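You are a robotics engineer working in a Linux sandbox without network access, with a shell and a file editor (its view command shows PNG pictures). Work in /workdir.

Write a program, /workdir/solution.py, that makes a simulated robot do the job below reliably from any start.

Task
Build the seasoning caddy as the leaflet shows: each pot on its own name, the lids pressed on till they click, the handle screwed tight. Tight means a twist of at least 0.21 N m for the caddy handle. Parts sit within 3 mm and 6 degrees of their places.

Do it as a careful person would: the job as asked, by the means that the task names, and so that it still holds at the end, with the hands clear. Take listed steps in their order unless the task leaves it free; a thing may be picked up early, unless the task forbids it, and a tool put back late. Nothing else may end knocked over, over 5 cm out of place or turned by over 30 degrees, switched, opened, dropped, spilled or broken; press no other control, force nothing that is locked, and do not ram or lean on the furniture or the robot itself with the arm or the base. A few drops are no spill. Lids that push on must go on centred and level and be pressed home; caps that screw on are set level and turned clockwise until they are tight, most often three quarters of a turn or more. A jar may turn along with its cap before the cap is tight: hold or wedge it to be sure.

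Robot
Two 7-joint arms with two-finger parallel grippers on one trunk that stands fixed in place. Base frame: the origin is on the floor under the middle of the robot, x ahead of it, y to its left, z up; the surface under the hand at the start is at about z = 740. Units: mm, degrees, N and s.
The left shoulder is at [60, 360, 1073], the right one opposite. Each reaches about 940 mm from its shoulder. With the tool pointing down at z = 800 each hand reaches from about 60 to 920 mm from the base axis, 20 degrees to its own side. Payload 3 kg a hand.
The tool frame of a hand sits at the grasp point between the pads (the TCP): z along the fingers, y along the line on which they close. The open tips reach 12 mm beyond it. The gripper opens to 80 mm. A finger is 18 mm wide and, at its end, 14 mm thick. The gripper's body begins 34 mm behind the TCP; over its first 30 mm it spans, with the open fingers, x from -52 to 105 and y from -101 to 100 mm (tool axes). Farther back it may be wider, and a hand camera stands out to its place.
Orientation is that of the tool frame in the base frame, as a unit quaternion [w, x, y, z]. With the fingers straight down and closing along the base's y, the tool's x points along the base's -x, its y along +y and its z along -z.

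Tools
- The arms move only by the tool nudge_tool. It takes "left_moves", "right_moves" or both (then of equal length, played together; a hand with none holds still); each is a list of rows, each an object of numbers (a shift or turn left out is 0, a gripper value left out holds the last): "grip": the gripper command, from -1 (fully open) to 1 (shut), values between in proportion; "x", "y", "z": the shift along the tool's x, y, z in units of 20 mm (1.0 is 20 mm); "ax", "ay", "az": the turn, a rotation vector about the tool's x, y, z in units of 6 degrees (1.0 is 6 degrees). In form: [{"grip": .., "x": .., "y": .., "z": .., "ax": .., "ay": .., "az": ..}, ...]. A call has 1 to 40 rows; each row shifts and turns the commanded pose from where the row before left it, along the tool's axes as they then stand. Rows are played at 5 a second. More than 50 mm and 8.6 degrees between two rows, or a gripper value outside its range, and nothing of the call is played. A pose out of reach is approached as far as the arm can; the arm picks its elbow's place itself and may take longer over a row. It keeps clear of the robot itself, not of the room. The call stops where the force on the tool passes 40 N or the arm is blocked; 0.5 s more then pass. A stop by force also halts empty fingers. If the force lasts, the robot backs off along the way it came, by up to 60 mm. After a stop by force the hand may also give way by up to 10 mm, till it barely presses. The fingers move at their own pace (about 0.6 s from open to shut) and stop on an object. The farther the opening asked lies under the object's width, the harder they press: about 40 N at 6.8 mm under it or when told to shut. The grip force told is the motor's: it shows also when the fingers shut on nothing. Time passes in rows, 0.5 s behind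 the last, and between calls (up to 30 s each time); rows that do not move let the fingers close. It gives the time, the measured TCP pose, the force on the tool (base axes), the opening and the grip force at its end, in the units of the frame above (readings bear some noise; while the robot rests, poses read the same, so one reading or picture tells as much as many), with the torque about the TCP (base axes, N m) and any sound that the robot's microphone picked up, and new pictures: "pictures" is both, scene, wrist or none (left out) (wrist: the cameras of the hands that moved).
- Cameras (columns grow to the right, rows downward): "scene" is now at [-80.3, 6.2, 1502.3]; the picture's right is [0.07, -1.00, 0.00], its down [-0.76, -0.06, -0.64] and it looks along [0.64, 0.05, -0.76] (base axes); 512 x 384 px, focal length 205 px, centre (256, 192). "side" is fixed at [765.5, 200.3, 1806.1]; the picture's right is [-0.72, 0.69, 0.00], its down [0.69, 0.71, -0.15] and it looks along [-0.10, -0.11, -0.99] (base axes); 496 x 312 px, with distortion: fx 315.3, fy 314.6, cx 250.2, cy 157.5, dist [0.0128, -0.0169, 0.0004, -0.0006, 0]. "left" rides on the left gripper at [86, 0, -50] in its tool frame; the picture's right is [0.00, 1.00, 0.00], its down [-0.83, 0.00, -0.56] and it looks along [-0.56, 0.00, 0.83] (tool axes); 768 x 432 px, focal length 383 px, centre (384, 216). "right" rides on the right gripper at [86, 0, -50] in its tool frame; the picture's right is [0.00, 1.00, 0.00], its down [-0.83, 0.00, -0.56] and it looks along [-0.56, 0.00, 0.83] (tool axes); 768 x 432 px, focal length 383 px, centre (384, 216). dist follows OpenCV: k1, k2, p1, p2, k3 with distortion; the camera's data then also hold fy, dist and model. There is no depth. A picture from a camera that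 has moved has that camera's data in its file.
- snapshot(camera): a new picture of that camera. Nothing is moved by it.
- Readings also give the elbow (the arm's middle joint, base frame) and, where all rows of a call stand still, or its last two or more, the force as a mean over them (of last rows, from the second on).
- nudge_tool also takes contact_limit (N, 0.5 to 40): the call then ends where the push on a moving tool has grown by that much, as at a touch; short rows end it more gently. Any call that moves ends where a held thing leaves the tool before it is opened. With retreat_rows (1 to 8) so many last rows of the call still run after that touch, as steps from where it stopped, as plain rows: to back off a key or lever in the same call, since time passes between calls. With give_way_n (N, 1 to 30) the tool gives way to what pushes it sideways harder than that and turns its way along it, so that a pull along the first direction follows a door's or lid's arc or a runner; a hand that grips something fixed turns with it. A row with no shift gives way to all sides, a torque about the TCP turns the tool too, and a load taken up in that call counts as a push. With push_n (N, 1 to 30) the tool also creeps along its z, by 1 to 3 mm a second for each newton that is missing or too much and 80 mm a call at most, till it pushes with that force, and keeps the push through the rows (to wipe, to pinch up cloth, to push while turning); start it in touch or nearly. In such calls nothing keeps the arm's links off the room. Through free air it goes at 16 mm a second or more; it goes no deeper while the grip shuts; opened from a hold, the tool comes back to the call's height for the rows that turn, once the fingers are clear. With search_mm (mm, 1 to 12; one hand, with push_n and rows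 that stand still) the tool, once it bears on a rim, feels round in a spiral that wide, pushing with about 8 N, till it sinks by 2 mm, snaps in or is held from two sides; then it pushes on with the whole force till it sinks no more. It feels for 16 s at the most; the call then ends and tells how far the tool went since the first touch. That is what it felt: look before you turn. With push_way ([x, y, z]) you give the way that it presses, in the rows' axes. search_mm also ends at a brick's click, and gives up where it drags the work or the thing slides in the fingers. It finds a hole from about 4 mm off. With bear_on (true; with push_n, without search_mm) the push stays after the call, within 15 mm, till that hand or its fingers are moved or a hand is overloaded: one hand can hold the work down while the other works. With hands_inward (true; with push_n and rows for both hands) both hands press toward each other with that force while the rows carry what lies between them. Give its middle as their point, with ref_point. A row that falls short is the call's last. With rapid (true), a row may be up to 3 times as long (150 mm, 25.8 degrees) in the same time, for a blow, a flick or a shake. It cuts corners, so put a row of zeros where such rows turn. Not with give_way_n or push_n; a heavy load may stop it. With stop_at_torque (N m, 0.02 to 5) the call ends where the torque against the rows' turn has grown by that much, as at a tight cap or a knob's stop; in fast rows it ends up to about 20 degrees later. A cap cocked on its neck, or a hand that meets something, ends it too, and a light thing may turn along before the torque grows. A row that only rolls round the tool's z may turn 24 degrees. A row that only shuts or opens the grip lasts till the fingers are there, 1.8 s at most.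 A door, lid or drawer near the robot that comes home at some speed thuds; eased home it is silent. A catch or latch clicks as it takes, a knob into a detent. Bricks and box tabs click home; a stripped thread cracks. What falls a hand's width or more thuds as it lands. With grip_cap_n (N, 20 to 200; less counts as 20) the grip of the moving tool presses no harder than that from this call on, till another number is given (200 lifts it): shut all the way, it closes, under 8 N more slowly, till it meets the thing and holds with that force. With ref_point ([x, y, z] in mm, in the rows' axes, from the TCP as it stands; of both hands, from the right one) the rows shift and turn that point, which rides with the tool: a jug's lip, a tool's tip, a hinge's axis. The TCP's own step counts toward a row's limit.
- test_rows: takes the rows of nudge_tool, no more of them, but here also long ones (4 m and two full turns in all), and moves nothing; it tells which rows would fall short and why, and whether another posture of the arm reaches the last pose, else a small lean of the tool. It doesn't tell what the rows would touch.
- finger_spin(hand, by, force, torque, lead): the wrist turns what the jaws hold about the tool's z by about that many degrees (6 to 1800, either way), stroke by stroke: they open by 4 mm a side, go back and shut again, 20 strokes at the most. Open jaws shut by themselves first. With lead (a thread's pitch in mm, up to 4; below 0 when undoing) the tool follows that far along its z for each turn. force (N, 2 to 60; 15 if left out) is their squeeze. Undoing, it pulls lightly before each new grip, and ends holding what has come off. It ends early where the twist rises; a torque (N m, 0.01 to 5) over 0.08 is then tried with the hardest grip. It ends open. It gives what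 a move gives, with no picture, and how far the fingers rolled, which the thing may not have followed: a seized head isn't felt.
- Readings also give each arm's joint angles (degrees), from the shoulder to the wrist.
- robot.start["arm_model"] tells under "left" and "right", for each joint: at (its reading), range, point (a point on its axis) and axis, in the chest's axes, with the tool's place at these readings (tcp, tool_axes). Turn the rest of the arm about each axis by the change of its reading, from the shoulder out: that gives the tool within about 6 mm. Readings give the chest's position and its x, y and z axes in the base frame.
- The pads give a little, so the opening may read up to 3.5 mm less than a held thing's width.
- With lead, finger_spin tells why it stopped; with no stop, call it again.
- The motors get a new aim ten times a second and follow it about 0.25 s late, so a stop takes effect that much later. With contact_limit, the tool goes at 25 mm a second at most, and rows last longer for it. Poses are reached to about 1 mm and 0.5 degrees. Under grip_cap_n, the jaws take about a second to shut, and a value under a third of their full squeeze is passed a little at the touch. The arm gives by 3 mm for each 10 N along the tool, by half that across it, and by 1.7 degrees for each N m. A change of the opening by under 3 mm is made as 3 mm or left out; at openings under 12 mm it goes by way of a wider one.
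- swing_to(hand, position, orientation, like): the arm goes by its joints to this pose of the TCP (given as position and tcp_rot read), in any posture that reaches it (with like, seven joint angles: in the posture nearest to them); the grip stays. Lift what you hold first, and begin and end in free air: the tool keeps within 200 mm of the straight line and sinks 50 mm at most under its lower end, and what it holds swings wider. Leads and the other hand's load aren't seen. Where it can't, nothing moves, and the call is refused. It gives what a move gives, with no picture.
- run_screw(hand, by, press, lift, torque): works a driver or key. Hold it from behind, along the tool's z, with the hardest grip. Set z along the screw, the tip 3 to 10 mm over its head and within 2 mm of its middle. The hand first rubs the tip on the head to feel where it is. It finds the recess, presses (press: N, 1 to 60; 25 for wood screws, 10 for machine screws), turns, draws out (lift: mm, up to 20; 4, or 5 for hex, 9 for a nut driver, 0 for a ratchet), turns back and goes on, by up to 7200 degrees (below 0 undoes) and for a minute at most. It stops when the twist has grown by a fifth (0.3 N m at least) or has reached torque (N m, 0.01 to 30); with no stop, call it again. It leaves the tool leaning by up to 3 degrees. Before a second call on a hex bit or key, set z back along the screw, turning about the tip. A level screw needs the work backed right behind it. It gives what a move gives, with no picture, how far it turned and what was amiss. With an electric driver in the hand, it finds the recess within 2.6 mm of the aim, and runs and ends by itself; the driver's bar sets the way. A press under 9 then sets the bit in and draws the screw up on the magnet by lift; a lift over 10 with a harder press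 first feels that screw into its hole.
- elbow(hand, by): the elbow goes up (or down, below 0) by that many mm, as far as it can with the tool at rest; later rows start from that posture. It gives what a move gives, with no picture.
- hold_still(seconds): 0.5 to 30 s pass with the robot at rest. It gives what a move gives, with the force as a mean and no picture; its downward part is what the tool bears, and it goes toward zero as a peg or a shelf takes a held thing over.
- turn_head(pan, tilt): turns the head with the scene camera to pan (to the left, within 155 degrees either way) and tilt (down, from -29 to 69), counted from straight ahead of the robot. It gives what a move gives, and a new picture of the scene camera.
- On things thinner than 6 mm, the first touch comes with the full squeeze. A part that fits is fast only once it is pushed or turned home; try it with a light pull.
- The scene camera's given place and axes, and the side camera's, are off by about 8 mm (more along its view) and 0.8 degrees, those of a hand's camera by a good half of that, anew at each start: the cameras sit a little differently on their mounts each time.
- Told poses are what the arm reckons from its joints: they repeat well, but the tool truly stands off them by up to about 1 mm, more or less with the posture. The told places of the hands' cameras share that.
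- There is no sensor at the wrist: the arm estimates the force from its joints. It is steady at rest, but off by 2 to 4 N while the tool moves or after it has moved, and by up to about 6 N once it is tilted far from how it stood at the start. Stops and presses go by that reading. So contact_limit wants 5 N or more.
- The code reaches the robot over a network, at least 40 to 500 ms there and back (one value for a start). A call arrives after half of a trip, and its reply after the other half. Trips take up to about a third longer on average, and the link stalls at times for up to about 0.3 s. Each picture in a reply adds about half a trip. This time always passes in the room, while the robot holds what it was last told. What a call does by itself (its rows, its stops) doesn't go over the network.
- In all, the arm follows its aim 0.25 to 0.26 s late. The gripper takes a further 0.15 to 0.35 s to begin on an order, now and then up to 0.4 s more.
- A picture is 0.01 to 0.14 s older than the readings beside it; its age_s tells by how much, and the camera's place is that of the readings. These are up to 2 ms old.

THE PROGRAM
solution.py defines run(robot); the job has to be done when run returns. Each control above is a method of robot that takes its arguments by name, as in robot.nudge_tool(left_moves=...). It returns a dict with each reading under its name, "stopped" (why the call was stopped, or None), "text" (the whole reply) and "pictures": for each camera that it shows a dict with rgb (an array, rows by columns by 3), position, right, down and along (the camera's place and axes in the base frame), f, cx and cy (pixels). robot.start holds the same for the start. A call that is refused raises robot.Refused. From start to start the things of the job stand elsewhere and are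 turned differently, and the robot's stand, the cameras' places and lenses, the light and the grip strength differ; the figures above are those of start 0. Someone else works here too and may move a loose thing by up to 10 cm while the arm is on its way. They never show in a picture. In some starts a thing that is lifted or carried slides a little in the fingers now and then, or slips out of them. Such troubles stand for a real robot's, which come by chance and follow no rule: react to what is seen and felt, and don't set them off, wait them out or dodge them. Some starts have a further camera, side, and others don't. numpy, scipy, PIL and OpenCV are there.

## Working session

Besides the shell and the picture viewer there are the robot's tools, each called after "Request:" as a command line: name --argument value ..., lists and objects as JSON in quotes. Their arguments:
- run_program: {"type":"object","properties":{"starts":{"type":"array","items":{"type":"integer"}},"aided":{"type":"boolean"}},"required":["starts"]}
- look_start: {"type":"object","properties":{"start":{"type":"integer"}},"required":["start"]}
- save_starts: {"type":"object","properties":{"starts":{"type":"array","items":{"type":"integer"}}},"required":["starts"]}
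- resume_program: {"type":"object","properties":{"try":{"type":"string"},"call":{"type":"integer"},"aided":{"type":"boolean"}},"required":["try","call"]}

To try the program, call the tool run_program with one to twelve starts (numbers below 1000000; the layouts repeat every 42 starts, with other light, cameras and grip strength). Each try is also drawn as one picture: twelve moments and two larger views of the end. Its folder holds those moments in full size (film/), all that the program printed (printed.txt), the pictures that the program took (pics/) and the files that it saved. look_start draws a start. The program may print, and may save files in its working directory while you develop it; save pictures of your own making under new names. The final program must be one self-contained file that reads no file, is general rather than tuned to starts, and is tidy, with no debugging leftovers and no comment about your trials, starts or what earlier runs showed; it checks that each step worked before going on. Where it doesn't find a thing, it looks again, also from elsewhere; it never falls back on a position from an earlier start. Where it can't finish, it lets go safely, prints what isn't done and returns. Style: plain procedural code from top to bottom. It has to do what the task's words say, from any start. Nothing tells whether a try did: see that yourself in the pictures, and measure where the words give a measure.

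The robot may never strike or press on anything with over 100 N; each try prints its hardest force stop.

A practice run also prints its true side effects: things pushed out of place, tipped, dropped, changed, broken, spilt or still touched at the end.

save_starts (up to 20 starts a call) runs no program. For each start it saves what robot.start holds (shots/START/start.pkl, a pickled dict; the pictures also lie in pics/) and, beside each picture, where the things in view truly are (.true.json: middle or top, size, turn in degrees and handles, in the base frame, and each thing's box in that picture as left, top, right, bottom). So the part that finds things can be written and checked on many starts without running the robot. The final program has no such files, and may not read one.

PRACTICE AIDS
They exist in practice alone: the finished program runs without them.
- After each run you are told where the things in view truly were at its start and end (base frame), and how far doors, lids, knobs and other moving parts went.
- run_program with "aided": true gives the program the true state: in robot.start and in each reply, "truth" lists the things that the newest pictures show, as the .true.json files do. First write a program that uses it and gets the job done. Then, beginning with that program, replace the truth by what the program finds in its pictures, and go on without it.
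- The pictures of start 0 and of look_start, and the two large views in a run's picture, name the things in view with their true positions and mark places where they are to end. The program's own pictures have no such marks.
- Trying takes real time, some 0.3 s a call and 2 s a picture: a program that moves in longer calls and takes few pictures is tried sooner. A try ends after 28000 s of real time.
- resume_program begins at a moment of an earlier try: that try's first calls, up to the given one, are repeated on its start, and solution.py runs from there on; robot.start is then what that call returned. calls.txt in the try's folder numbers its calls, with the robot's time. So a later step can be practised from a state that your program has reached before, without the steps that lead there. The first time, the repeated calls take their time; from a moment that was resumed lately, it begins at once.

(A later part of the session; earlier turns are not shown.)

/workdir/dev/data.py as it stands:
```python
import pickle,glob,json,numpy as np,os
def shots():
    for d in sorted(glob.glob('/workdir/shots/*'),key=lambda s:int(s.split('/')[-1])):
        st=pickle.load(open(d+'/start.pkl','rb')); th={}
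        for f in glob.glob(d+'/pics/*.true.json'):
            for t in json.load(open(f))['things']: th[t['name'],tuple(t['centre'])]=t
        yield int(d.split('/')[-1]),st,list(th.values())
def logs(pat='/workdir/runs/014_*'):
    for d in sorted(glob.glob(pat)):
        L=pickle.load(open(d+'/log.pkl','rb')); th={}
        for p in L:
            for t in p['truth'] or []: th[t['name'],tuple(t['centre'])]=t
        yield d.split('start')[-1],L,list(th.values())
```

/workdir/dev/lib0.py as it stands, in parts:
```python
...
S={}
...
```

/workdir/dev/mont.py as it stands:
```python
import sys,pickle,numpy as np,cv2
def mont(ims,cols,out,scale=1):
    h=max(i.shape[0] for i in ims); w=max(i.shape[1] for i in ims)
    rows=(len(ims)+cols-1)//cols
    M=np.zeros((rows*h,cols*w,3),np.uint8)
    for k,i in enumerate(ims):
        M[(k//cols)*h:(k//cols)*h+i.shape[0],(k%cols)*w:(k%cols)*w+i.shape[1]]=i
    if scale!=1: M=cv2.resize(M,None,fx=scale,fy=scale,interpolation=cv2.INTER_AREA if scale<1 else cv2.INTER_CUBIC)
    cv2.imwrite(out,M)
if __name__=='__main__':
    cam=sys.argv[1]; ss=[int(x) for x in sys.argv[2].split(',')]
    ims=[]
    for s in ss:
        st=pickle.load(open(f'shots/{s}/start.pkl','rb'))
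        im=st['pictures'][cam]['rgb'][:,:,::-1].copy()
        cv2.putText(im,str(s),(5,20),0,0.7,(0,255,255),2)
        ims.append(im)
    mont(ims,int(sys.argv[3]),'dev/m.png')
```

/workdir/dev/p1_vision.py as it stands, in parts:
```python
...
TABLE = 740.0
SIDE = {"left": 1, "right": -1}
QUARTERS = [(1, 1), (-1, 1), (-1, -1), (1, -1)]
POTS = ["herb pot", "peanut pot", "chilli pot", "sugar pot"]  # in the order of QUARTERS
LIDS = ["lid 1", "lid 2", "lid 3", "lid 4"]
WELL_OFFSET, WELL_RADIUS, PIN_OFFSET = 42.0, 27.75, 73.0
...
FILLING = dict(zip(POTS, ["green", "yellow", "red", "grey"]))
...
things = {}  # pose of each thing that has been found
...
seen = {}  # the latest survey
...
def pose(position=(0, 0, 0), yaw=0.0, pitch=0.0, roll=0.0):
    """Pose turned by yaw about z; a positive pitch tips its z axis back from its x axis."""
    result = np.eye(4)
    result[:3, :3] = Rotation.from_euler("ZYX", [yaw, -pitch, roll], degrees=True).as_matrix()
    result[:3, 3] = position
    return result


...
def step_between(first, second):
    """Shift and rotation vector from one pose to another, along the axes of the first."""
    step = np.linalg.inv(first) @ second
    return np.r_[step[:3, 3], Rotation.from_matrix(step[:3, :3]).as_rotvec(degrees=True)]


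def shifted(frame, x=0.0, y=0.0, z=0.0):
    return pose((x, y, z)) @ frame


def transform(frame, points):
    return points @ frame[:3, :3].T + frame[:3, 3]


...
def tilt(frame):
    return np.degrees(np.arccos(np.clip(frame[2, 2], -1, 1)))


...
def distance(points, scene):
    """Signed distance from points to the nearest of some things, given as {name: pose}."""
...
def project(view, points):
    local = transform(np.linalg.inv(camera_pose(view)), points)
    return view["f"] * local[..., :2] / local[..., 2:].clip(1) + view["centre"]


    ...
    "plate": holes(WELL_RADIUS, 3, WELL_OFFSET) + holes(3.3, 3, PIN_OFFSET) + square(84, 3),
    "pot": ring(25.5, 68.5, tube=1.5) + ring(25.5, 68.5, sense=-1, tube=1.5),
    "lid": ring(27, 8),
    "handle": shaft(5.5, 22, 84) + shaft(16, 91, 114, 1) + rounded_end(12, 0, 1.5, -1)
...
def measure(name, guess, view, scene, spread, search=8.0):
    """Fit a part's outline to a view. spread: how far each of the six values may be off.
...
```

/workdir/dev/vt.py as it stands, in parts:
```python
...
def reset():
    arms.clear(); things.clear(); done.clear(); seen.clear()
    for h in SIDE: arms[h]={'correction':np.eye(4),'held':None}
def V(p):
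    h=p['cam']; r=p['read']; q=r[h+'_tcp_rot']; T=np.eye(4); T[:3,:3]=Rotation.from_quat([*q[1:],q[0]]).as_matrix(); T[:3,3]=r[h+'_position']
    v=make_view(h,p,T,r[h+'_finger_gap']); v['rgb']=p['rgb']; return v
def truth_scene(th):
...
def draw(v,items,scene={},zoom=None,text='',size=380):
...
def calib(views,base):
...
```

View /workdir/dev/m.png

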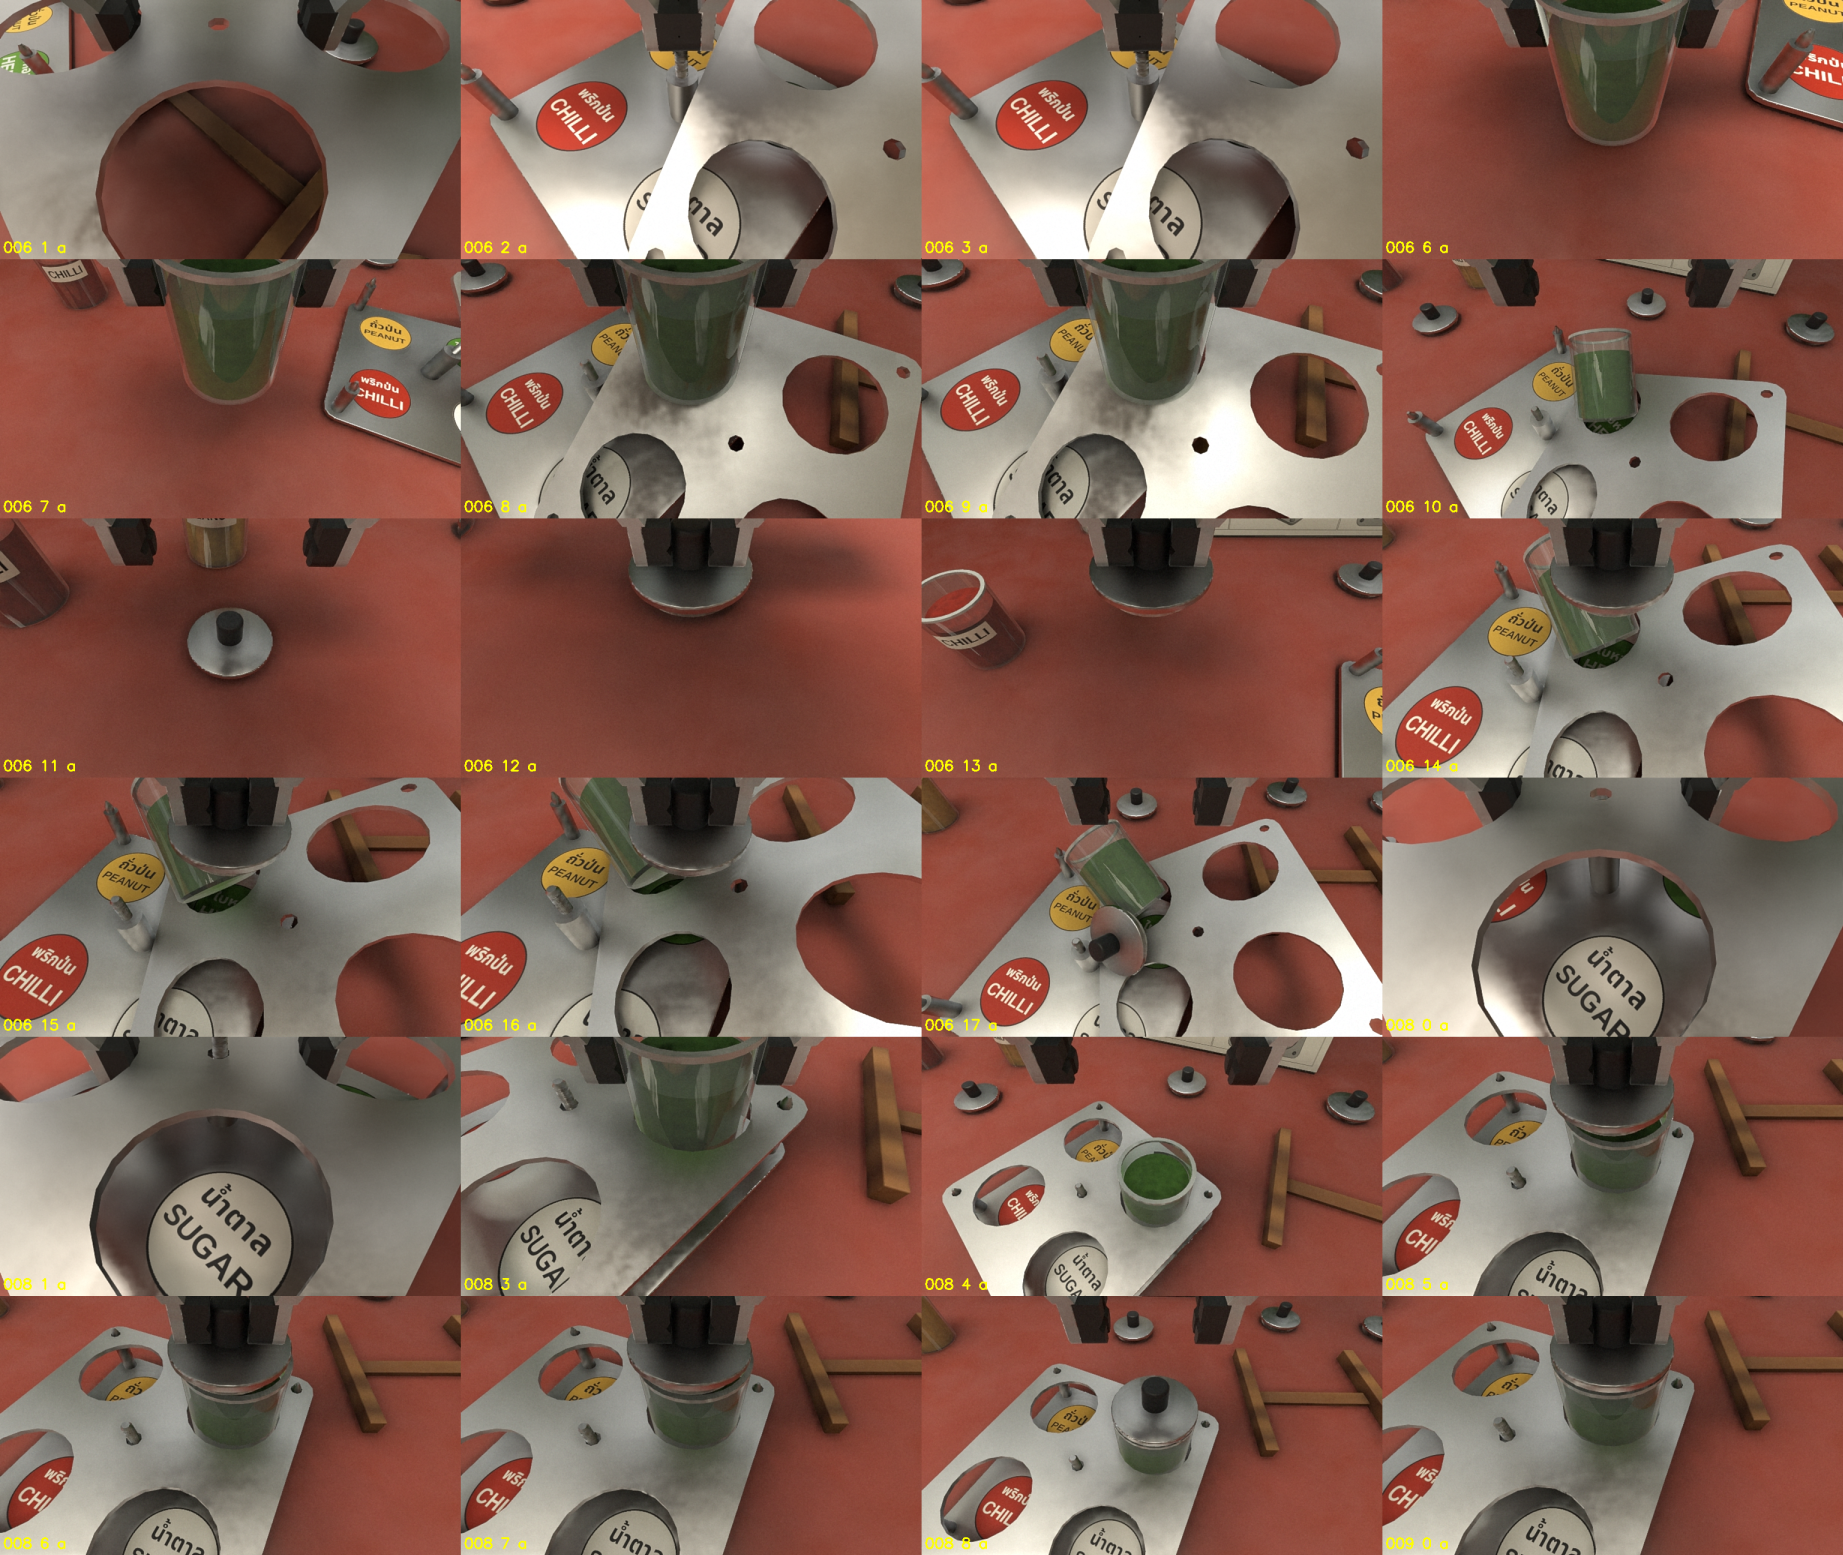

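```bash
cd /workdir; sed -i 's/"lid": ring(27, 8),/"lid": ring(26.65, 9.4),/; s/ring(25.5, 68.5, tube=1.5) + ring(25.5, 68.5, sense=-1, tube=1.5)/ring(25.6, 68.9, tube=1.5) + ring(25.6, 68.9, sense=-1, tube=1.5)/' dev/p1_vision.py
cat > dev/p2_find.py <<'E'


# ---------------------------------------------------------------- finding things

CELL = 2.5
MAP = np.stack(np.meshgrid(np.arange(240, 1100, CELL), np.arange(-800, 800, CELL), indexing="ij"), -1)


def layer(colour, z):
    """Map of how much a colour shows at a height over the table, as a mean over the survey."""
    if z not in seen["pixels"]:
        points = np.dstack([MAP, np.full(MAP.shape[:2], TABLE + z)])
        seen["pixels"][z] = [project(view, points).astype(np.float32) for view in seen["views"]]
    if (colour, z) not in seen["layers"]:
        total, count = 0.0, 1e-3
        for view, pixels in zip(seen["views"], seen["pixels"][z]):
            above_fingers = (pixels > 0).all(2) & (pixels < view["size"] * (0.998, 0.75)).all(2)
            value = cv2.remap(view["colours"][colour], pixels, None, cv2.INTER_LINEAR)
            total, count = total + value * above_fingers, count + above_fingers
        seen["layers"][colour, z] = (total / count).astype(np.float32)
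    return seen["layers"][colour, z]


def patch(inner, outer, x=0.0, y=0.0):
    grid = np.stack(np.meshgrid(*[np.arange(-outer, outer + 0.1, 1.25)] * 2), -1).reshape(-1, 2)
    radius = np.linalg.norm(grid, axis=1)
    return grid[(radius >= inner) & (radius <= outer)] + (x, y)


def strip(x_from, x_to, y_from, y_to):
    grid = np.meshgrid(np.arange(x_from, x_to + 0.1, 1.25), np.arange(y_from, y_to + 0.1, 1.25))
    return np.stack(grid, -1).reshape(-1, 2)


def best_match(pattern, yaws, taken=None, room=0.0):
    """Place and score of a pattern of (colour, height, points, share expected there).

    A share below zero asks for any other colour. The place keeps room from what is taken.
    """
    allowed = 1.0
    if taken:
        allowed = distance(np.dstack([MAP, np.full(MAP.shape[:2], TABLE + 3)]), taken) > room
    best = (-1.0, None)
    for yaw in yaws:
        parts = []
        for colour, z, points, share in pattern:
            cells = np.rint(points @ pose(yaw=yaw)[:2, :2].T / CELL).astype(int)
            half = abs(cells).max()
            kernel = np.zeros((2 * half + 1,) * 2, np.float32)
            np.add.at(kernel, tuple((cells + half).T), 1 / len(cells))
            mean = cv2.filter2D(layer(colour, z), -1, kernel, borderType=cv2.BORDER_CONSTANT)
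            parts.append(mean / share if share > 0 else (1 - mean) / -share)
        score = (np.min(parts, axis=0) + np.mean(parts, axis=0)) / 2 * allowed
        cell = np.unravel_index(score.argmax(), score.shape)
        if score[cell] > best[0]:
            best = (score[cell], pose((*MAP[cell], TABLE), yaw))
    return best


def find_base():
    discs = [(FILLING[pot], 7, patch(17, 25, i * WELL_OFFSET, j * WELL_OFFSET), 0.8)
             for pot, (i, j) in zip(POTS, QUARTERS)]
    cross = np.vstack([strip(-80, 80, -12, 12), strip(-12, 12, -80, 80)])
    return best_match(discs + [("grey", 7, cross, 1)], range(0, 360, 6))


def find_plate(taken):
    wells = np.vstack([patch(0, 26, i * WELL_OFFSET, j * WELL_OFFSET) for i, j in QUARTERS])
    sheet = strip(-81, 81, -81, 81)
    sheet = sheet[np.linalg.norm(abs(sheet) - WELL_OFFSET, axis=1) > 30]
    around = strip(-94, 94, -94, 94)
    around = around[abs(around).max(1) > 87]
    matches = []
    for z in (3, 12, 17):
        score, frame = best_match([("grey", z, sheet, 1), ("grey", z, wells, -1),
                                   ("grey", z, around, -1)], range(0, 90, 5), taken, 40)
        matches.append((score, shifted(frame, z=z - 3)))
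    return max(matches, key=lambda match: match[0])


def find_pot(name, taken):
    return best_match([("grey", 69, patch(24.5, 26.5), 0.8), ("grey", 69, patch(30, 34), -0.9),
                       (FILLING[name], 53, patch(0, 13), 0.9)], [0], taken, 15)


def find_lid(taken):
    return best_match([("grey", 9, patch(12, 25), 1), ("grey", 9, patch(30, 35), -1),
                       ("black", 22, patch(0, 5), 1)], [0], taken, 15)


def find_lying_handle(taken):
    beside = np.vstack([strip(-80, -20, 10, 15), strip(-80, -20, -15, -10)])
    score, frame = best_match([("wood", 16, strip(-13, 13, -13, 13), 0.85),
                               ("grey", 16, strip(-95, -18, -3, 3), 0.8), ("grey", 16, beside, -1),
                               ("wood", 16, patch(25, 30), -0.9)], range(0, 360, 5), taken, 0)
    return score, frame @ pose((-102, 0, 12), pitch=-87.7)


def find_leaflet():
    sides = np.vstack([strip(0, 15, 228, 240), strip(0, 15, -240, -228)])
    score, frame = best_match([("grey", 3, strip(4, 16, -200, 200), 1), ("grey", 3, sides, -1),
                               ("grey", 3, strip(-14, -4, -200, 200), -1)], range(-12, 13, 2))
    return score, frame @ pose(pitch=-27)


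def find_walls():
    """Whatever lies beyond the table's left and right edges counts as a wall."""
    on_table = (layer("table", 3) + layer("red", 3))[(MAP[:, 0, 0] > 520) & (MAP[:, 0, 0] < 850)]
    across = MAP[0, on_table.mean(0) > 0.6, 1]
    if len(across):
        things["left wall"] = pose((0, across.max() + 100, 0))
        things["right wall"] = pose((0, across.min() - 100, 0))
E
cat > dev/t3.py <<'E'
exec(open('/workdir/dev/vt.py').read())
ims=[]
for s,L,th in logs():
    reset(); S=truth_scene(th); t=time.time()
    seen.update(views=[V(p) for p in L if p['name']=='survey'],pixels={},layers={})
    def show(n,m,k=None):
        c=[T for a,T in S.items() if a.startswith(k or n)]
        e=min((step_between(T,m[1]) for T in c),key=lambda d:np.linalg.norm(d[:3])) if c else m[1][:3,3]
        print(f'  {n:12s} {m[0]:.2f}',e[[0,1,2,-1]]); things[n]=m[1]
    m=find_base(); print(s); show('base',m)
    for h in SIDE: calib([V(p) for p in L if p['cam']==h and p['name']=='cal'],m[1])
    seen.update(pixels={},layers={})
    show('leaflet',find_leaflet()); find_walls(); print('   walls',things['left wall'][1,3]-100,things['right wall'][1,3]+100)
    show('plate',find_plate(dict(things)))
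    for n in POTS: show(n,find_pot(n,dict(things)))
    for n in LIDS+['lid 5']: show(n,find_lid(dict(things)),'lid')
    del things['lid 5']
    show('handle',find_lying_handle({n:T for n,T in things.items() if n!='plate'})); print([ (t['centre'],t['tilt']) for t in th if 'handle' in t['name']],transform(things['handle'],np.array([0,0,58.5])),time.time()-t)
    for p in L:
        if 'handle' in p['name']:
            v=V(p); T,q=measure('handle',things['handle'],v,things,[6,8,8,4,5,.01]); print(q,transform(T,np.array([0,0,58.5])),tilt(T))
            ims.append(draw(v,[('handle',T,(0,255,0))],things,text=f'{s} {q:.2f}',size=460))
mont(ims,4,'/workdir/dev/m.png')
E
cd dev; python3 t3.py
```

```text
15
  base         0.83 [ 0.09  1.58  0.   -3.  ]
  leaflet      0.62 [ 830.  -187.5  740.   740. ]
   walls 575.0 -712.5
  plate        0.97 [ 0.62 -0.33  0.    2.  ]
  herb pot     1.09 [1.5 0.  0.  0. ]
  peanut pot   1.04 [1.5 0.5 0.  0. ]
  chilli pot   0.68 [1.5 0.5 0.  0. ]
  sugar pot    0.93 [1.5 0.5 0.  0. ]
  lid 1        0.98 [ 1. -2.  0.  0.]
  lid 2        0.98 [ 2.  -0.5  0.   0. ]
  lid 3        0.33 [ -71.5 -133.     0.     0. ]
  lid 4        0.31 [146.  200.5   0.    0. ]
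  lid 5        0.29 [ -44.  -206.5    0.     0. ]
  handle       1.02 [ 757.61 -359.15  752.    752.  ]
[([778.0, -413.0, 754.0], 87)] [ 777.61 -414.08  754.35] 12.348852157592773
0.7319587628865979 [ 778.23 -411.61  748.83] 89.24606814995767
2
  base         0.79 [1.97 0.79 0.   1.  ]
  leaflet      0.95 [857.5  22.5 740.  740. ]
   walls 675.0 -615.0
  plate        0.98 [ 0.01 -0.5   0.    1.  ]
  herb pot     0.90 [1.  0.5 0.  0. ]
  peanut pot   1.04 [0. 2. 0. 0.]
  chilli pot   1.01 [-0.5  0.5  0.   0. ]
  sugar pot    1.01 [-2.  -0.5  0.   0. ]
  lid 1        0.96 [-1.  -0.5  0.   0. ]
  lid 2        0.96 [1.5 1.  0.  0. ]
  lid 3        0.93 [-1.5  1.   0.   0. ]
  lid 4        0.92 [-0.5  1.5  0.   0. ]
  lid 5        0.46 [ 73.5 123.5   0.    0. ]
  handle       0.94 [711.   -96.45 752.   752.  ]
[([674.0, -143.0, 760.0], 95)] [ 677.48 -144.33  754.35] 12.5467369556427
0.5390625 [ 680.43 -145.48  746.17] 88.25663388258269
23
  base         0.74 [-4.79  7.04  0.   -0.  ]
  leaflet      0.77 [737.5 -72.5 740.  740. ]
   walls 725.0 -562.5
  plate        0.97 [-0.48  1.01  0.   89.  ]
  herb pot     1.03 [2.5 2.5 0.  0. ]
  peanut pot   0.95 [1.5 0.5 0.  0. ]
  chilli pot   0.97 [3. 2. 0. 0.]
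  sugar pot    0.97 [0.5 1.5 0.  0. ]
  lid 1        0.98 [1.5 0.5 0.  0. ]
  lid 2        0.96 [0.5 2.  0.  0. ]
  lid 3        0.94 [1.5 1.  0.  0. ]
  lid 4        0.44 [ -26.  -109.5    0.     0. ]
  lid 5        0.32 [-31.  345.5   0.    0. ]
  handle       1.02 [ 859.5 -275.   752.   752. ]
[([799.0, -276.0, 754.0], 87)] [ 801.05 -275.    754.35] 12.373988628387451
0.626984126984127 [ 806.93 -275.18  742.09] 93.93893715266603
25
  base         0.79 [-2.5  5.   0.  -0. ]
  leaflet      0.98 [857.5  35.  740.  740. ]
   walls 675.0 -615.0
  plate        0.91 [-0.37 -2.52 -1.   -2.  ]
  herb pot     1.01 [-1.  1.  0.  0.]
  peanut pot   1.03 [0. 1. 0. 0.]
  chilli pot   1.01 [0.5 0.  0.  0. ]
  sugar pot    0.98 [-1.5 -1.   0.   0. ]
  lid 1        0.98 [0.5 0.  0.  0. ]
  lid 2        0.98 [0. 0. 0. 0.]
  lid 3        0.98 [-0.5 -0.5  0.   0. ]
  lid 4        0.97 [ 1. -2.  0.  0.]
  lid 5        0.36 [127.   -0.5   0.    0. ]
  handle       0.95 [ 390.89 -328.89  752.    752.  ]
[([449.0, -325.0, 754.0], 88)] [ 449.12 -323.8   754.35] 12.347304105758667
0.6456692913385826 [ 457.57 -323.21  746.38] 91.88221556568588
29
  base         0.77 [-2. -2.  0.  0.]
  leaflet      0.98 [860.  -37.5 740.  740. ]
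   walls 577.5 -712.5
  plate        0.93 [-1.46  0.6   0.   91.  ]
  herb pot     1.00 [0. 0. 0. 0.]
  peanut pot   1.04 [2.5 1.5 0.  0. ]
  chilli pot   0.92 [-1.   2.5  0.   0. ]
  sugar pot    0.93 [3.5 1.5 0.  0. ]
  lid 1        0.97 [-0.5  1.5  0.   0. ]
  lid 2        0.97 [-0.5  0.5  0.   0. ]
  lid 3        0.96 [0.5 1.5 0.  0. ]
  lid 4        0.96 [0.5 1.5 0.  0. ]
  lid 5        0.28 [190.5  96.5   0.    0. ]
  handle       0.92 [ 516.61 -253.61  752.    752.  ]
[([459.0, -257.0, 762.0], 97)] [ 458.38 -258.7   754.35] 11.539011001586914
0.7310924369747899 [ 459.65 -255.05  746.45] 89.61884062635792
7
  base         0.81 [-4.46  8.51  0.    1.  ]
  leaflet      0.76 [880.  -17.5 740.  740. ]
   walls 625.0 -662.5
  plate        0.98 [ 0.  0.  0. 90.]
  herb pot     1.00 [ 2.  -1.5  0.   0. ]
  peanut pot   0.96 [-0.5  0.   0.   0. ]
  chilli pot   1.07 [0.5 0.5 0.  0. ]
  sugar pot    1.00 [1.5 0.  0.  0. ]
  lid 1        0.98 [-2.  0.  0.  0.]
  lid 2        0.98 [-2. -1.  0.  0.]
  lid 3        0.96 [-1.   1.5  0.   0. ]
  lid 4        0.91 [ 1.5 -3.5  0.   0. ]
  lid 5        0.33 [161.5 424.    0.    0. ]
  handle       0.99 [ 593.98 -163.9   752.    752.  ]
[([651.0, -149.0, 755.0], 88)] [ 650.44 -148.77  754.35] 12.237722158432007
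0.7890625 [ 660.36 -145.28  738.66] 85.7187855431854
8
  base         0.61 [ 6.28 -8.47  0.    2.  ]
  leaflet      0.98 [857.5  25.  740.  740. ]
   walls 675.0 -615.0
  plate        0.92 [  0.34  -1.07  -2.   -94.  ]
  herb pot     1.01 [-2.5  0.5  0.   0. ]
  peanut pot   1.00 [ 0.5 -1.   0.   0. ]
  chilli pot   0.88 [-0.5  0.   0.   0. ]
  sugar pot    0.95 [-1.5  0.5  0.   0. ]
  lid 1        0.98 [-2.  0.  0.  0.]
  lid 2        0.98 [-1.5 -0.5  0.   0. ]
  lid 3        0.97 [-2.  -1.5  0.   0. ]
  lid 4        0.95 [-1. -1.  0.  0.]
  lid 5        0.36 [185.5 -71.5   0.    0. ]
  handle       1.03 [ 869.11 -426.11  752.    752.  ]
[([808.0, -430.0, 754.0], 87)] [ 810.88 -431.2   754.35] 11.570852994918823
0.6190476190476191 [ 816.97 -431.53  740.43] 94.87263727703015
9
  base         0.82 [ 5.92  1.42  0.   -2.  ]
  leaflet      0.74 [ 777.5 -107.5  740.   740. ]
   walls 625.0 -665.0
  plate        0.98 [  0.27  -1.39   0.   -89.  ]
  herb pot     0.91 [0.  0.5 0.  0. ]
  peanut pot   1.01 [-1.5  1.   0.   0. ]
  chilli pot   0.99 [ 0.5 -1.   0.   0. ]
  sugar pot    0.82 [-40.5  37.5   0.    0. ]
  lid 1        0.98 [0. 0. 0. 0.]
  lid 2        0.98 [-0.5 -2.5  0.   0. ]
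  lid 3        0.96 [-0.5 -1.   0.   0. ]
  lid 4        0.75 [-7.5  1.   0.   0. ]
  lid 5        0.38 [ -13.  -117.5    0.     0. ]
  handle       0.96 [ 786.39 -170.89  752.    752.  ]
[([779.0, -231.0, 754.0], 88)] [ 781.3  -229.12  754.35] 11.57204556465149
0.6129032258064516 [ 782.1  -229.08  748.68] 90.22527446032049
```

View /workdir/dev/m.png

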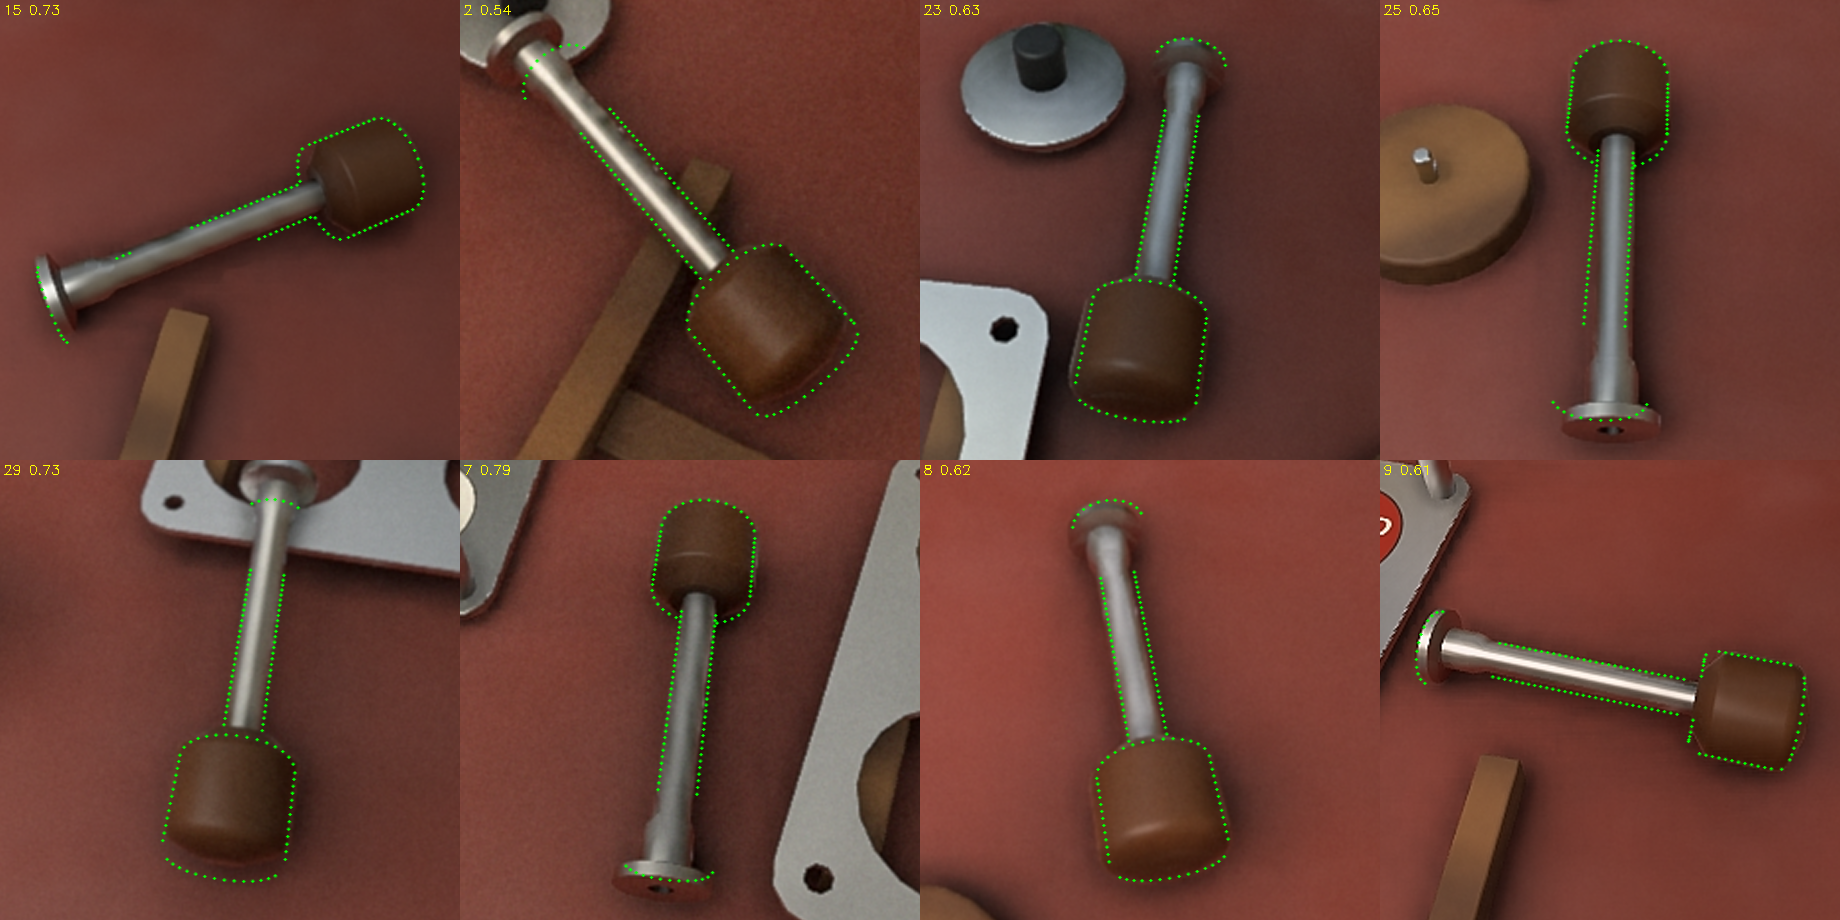

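```bash
cd /workdir; python3 - <<'E'
import pickle,glob,cv2,sys
sys.path.insert(0,'dev')
from mont import mont
ims=[]
for d,idx in(('005',[15,16,17,18]),('010',[0,1,2,3,4,5,6,7]),('011',[0,1,3])):
    L=pickle.load(open(f'runs/{d}_start36/log.pkl','rb'))
    for i in idx:
        p=L[i]; im=p['rgb'][::-1,::-1,::-1][:,168:600].copy(); cv2.putText(im,f"{d} {i}",(5,420),0,0.8,(0,255,255),2); ims.append(im)
        print(d,i,p['read']['right_position'],p['read']['right_tcp_rot'],[(t['centre'],t['tilt']) for t in p['truth'] if 'handle' in t['name']])
mont(ims,5,'dev/m.png',.9)
E
```

```text
005 15 [562.2, -381.0, 842.8] [-0.171, 0.17, 0.97, 0.029] [([543.0, -374.0, 754.0], 87)]
005 16 [539.0, -382.5, 845.1] [0.002, -0.501, 0.865, -0.001] [([543.0, -374.0, 754.0], 87)]
005 17 [555.2, -395.3, 841.5] [-0.042, 0.862, -0.499, -0.076] [([543.0, -374.0, 754.0], 87)]
005 18 [580.4, -352.9, 834.3] [-0.282, -0.244, 0.925, -0.074] [([543.0, -374.0, 754.0], 87)]
010 0 [497.4, -288.6, 841.7] [0.141, 0.825, -0.493, 0.237] [([543.0, -374.0, 754.0], 87)]
010 1 [522.6, -336.0, 756.9] [0.14, 0.824, -0.496, 0.236] [([543.0, -374.0, 754.0], 87)]
010 2 [470.2, -249.1, 873.0] [0.331, -0.624, 0.626, 0.331] [([470.0, -248.0, 830.0], 0)]
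010 3 [470.4, -290.1, 869.7] [0.33, -0.623, 0.627, 0.331] [([471.0, -248.0, 798.0], 0)]
010 4 [469.3, -250.0, 901.7] [0.001, 0.003, 1.0, 0.0] [([471.0, -248.0, 798.0], 0)]
010 5 [471.2, -247.5, 844.0] [0.0, 0.002, 1.0, 0.001] [([471.0, -248.0, 799.0], 0)]
010 6 [531.9, 5.4, 903.7] [-0.002, -0.546, 0.838, 0.002] [([531.0, 4.0, 858.0], 2)]
010 7 [532.1, 5.1, 896.0] [-0.002, -0.546, 0.838, 0.002] [([532.0, 4.0, 851.0], 2)]
011 0 [532.3, 6.0, 900.6] [0.011, -0.545, 0.838, 0.007] [([532.0, 6.0, 855.0], 1)]
011 1 [532.1, 5.5, 886.9] [0.011, -0.546, 0.838, 0.007] [([532.0, 6.0, 841.0], 0)]
011 3 [528.0, 7.0, 886.9] [0.011, -0.547, 0.837, 0.007] [([528.0, 7.0, 841.0], 0)]
```

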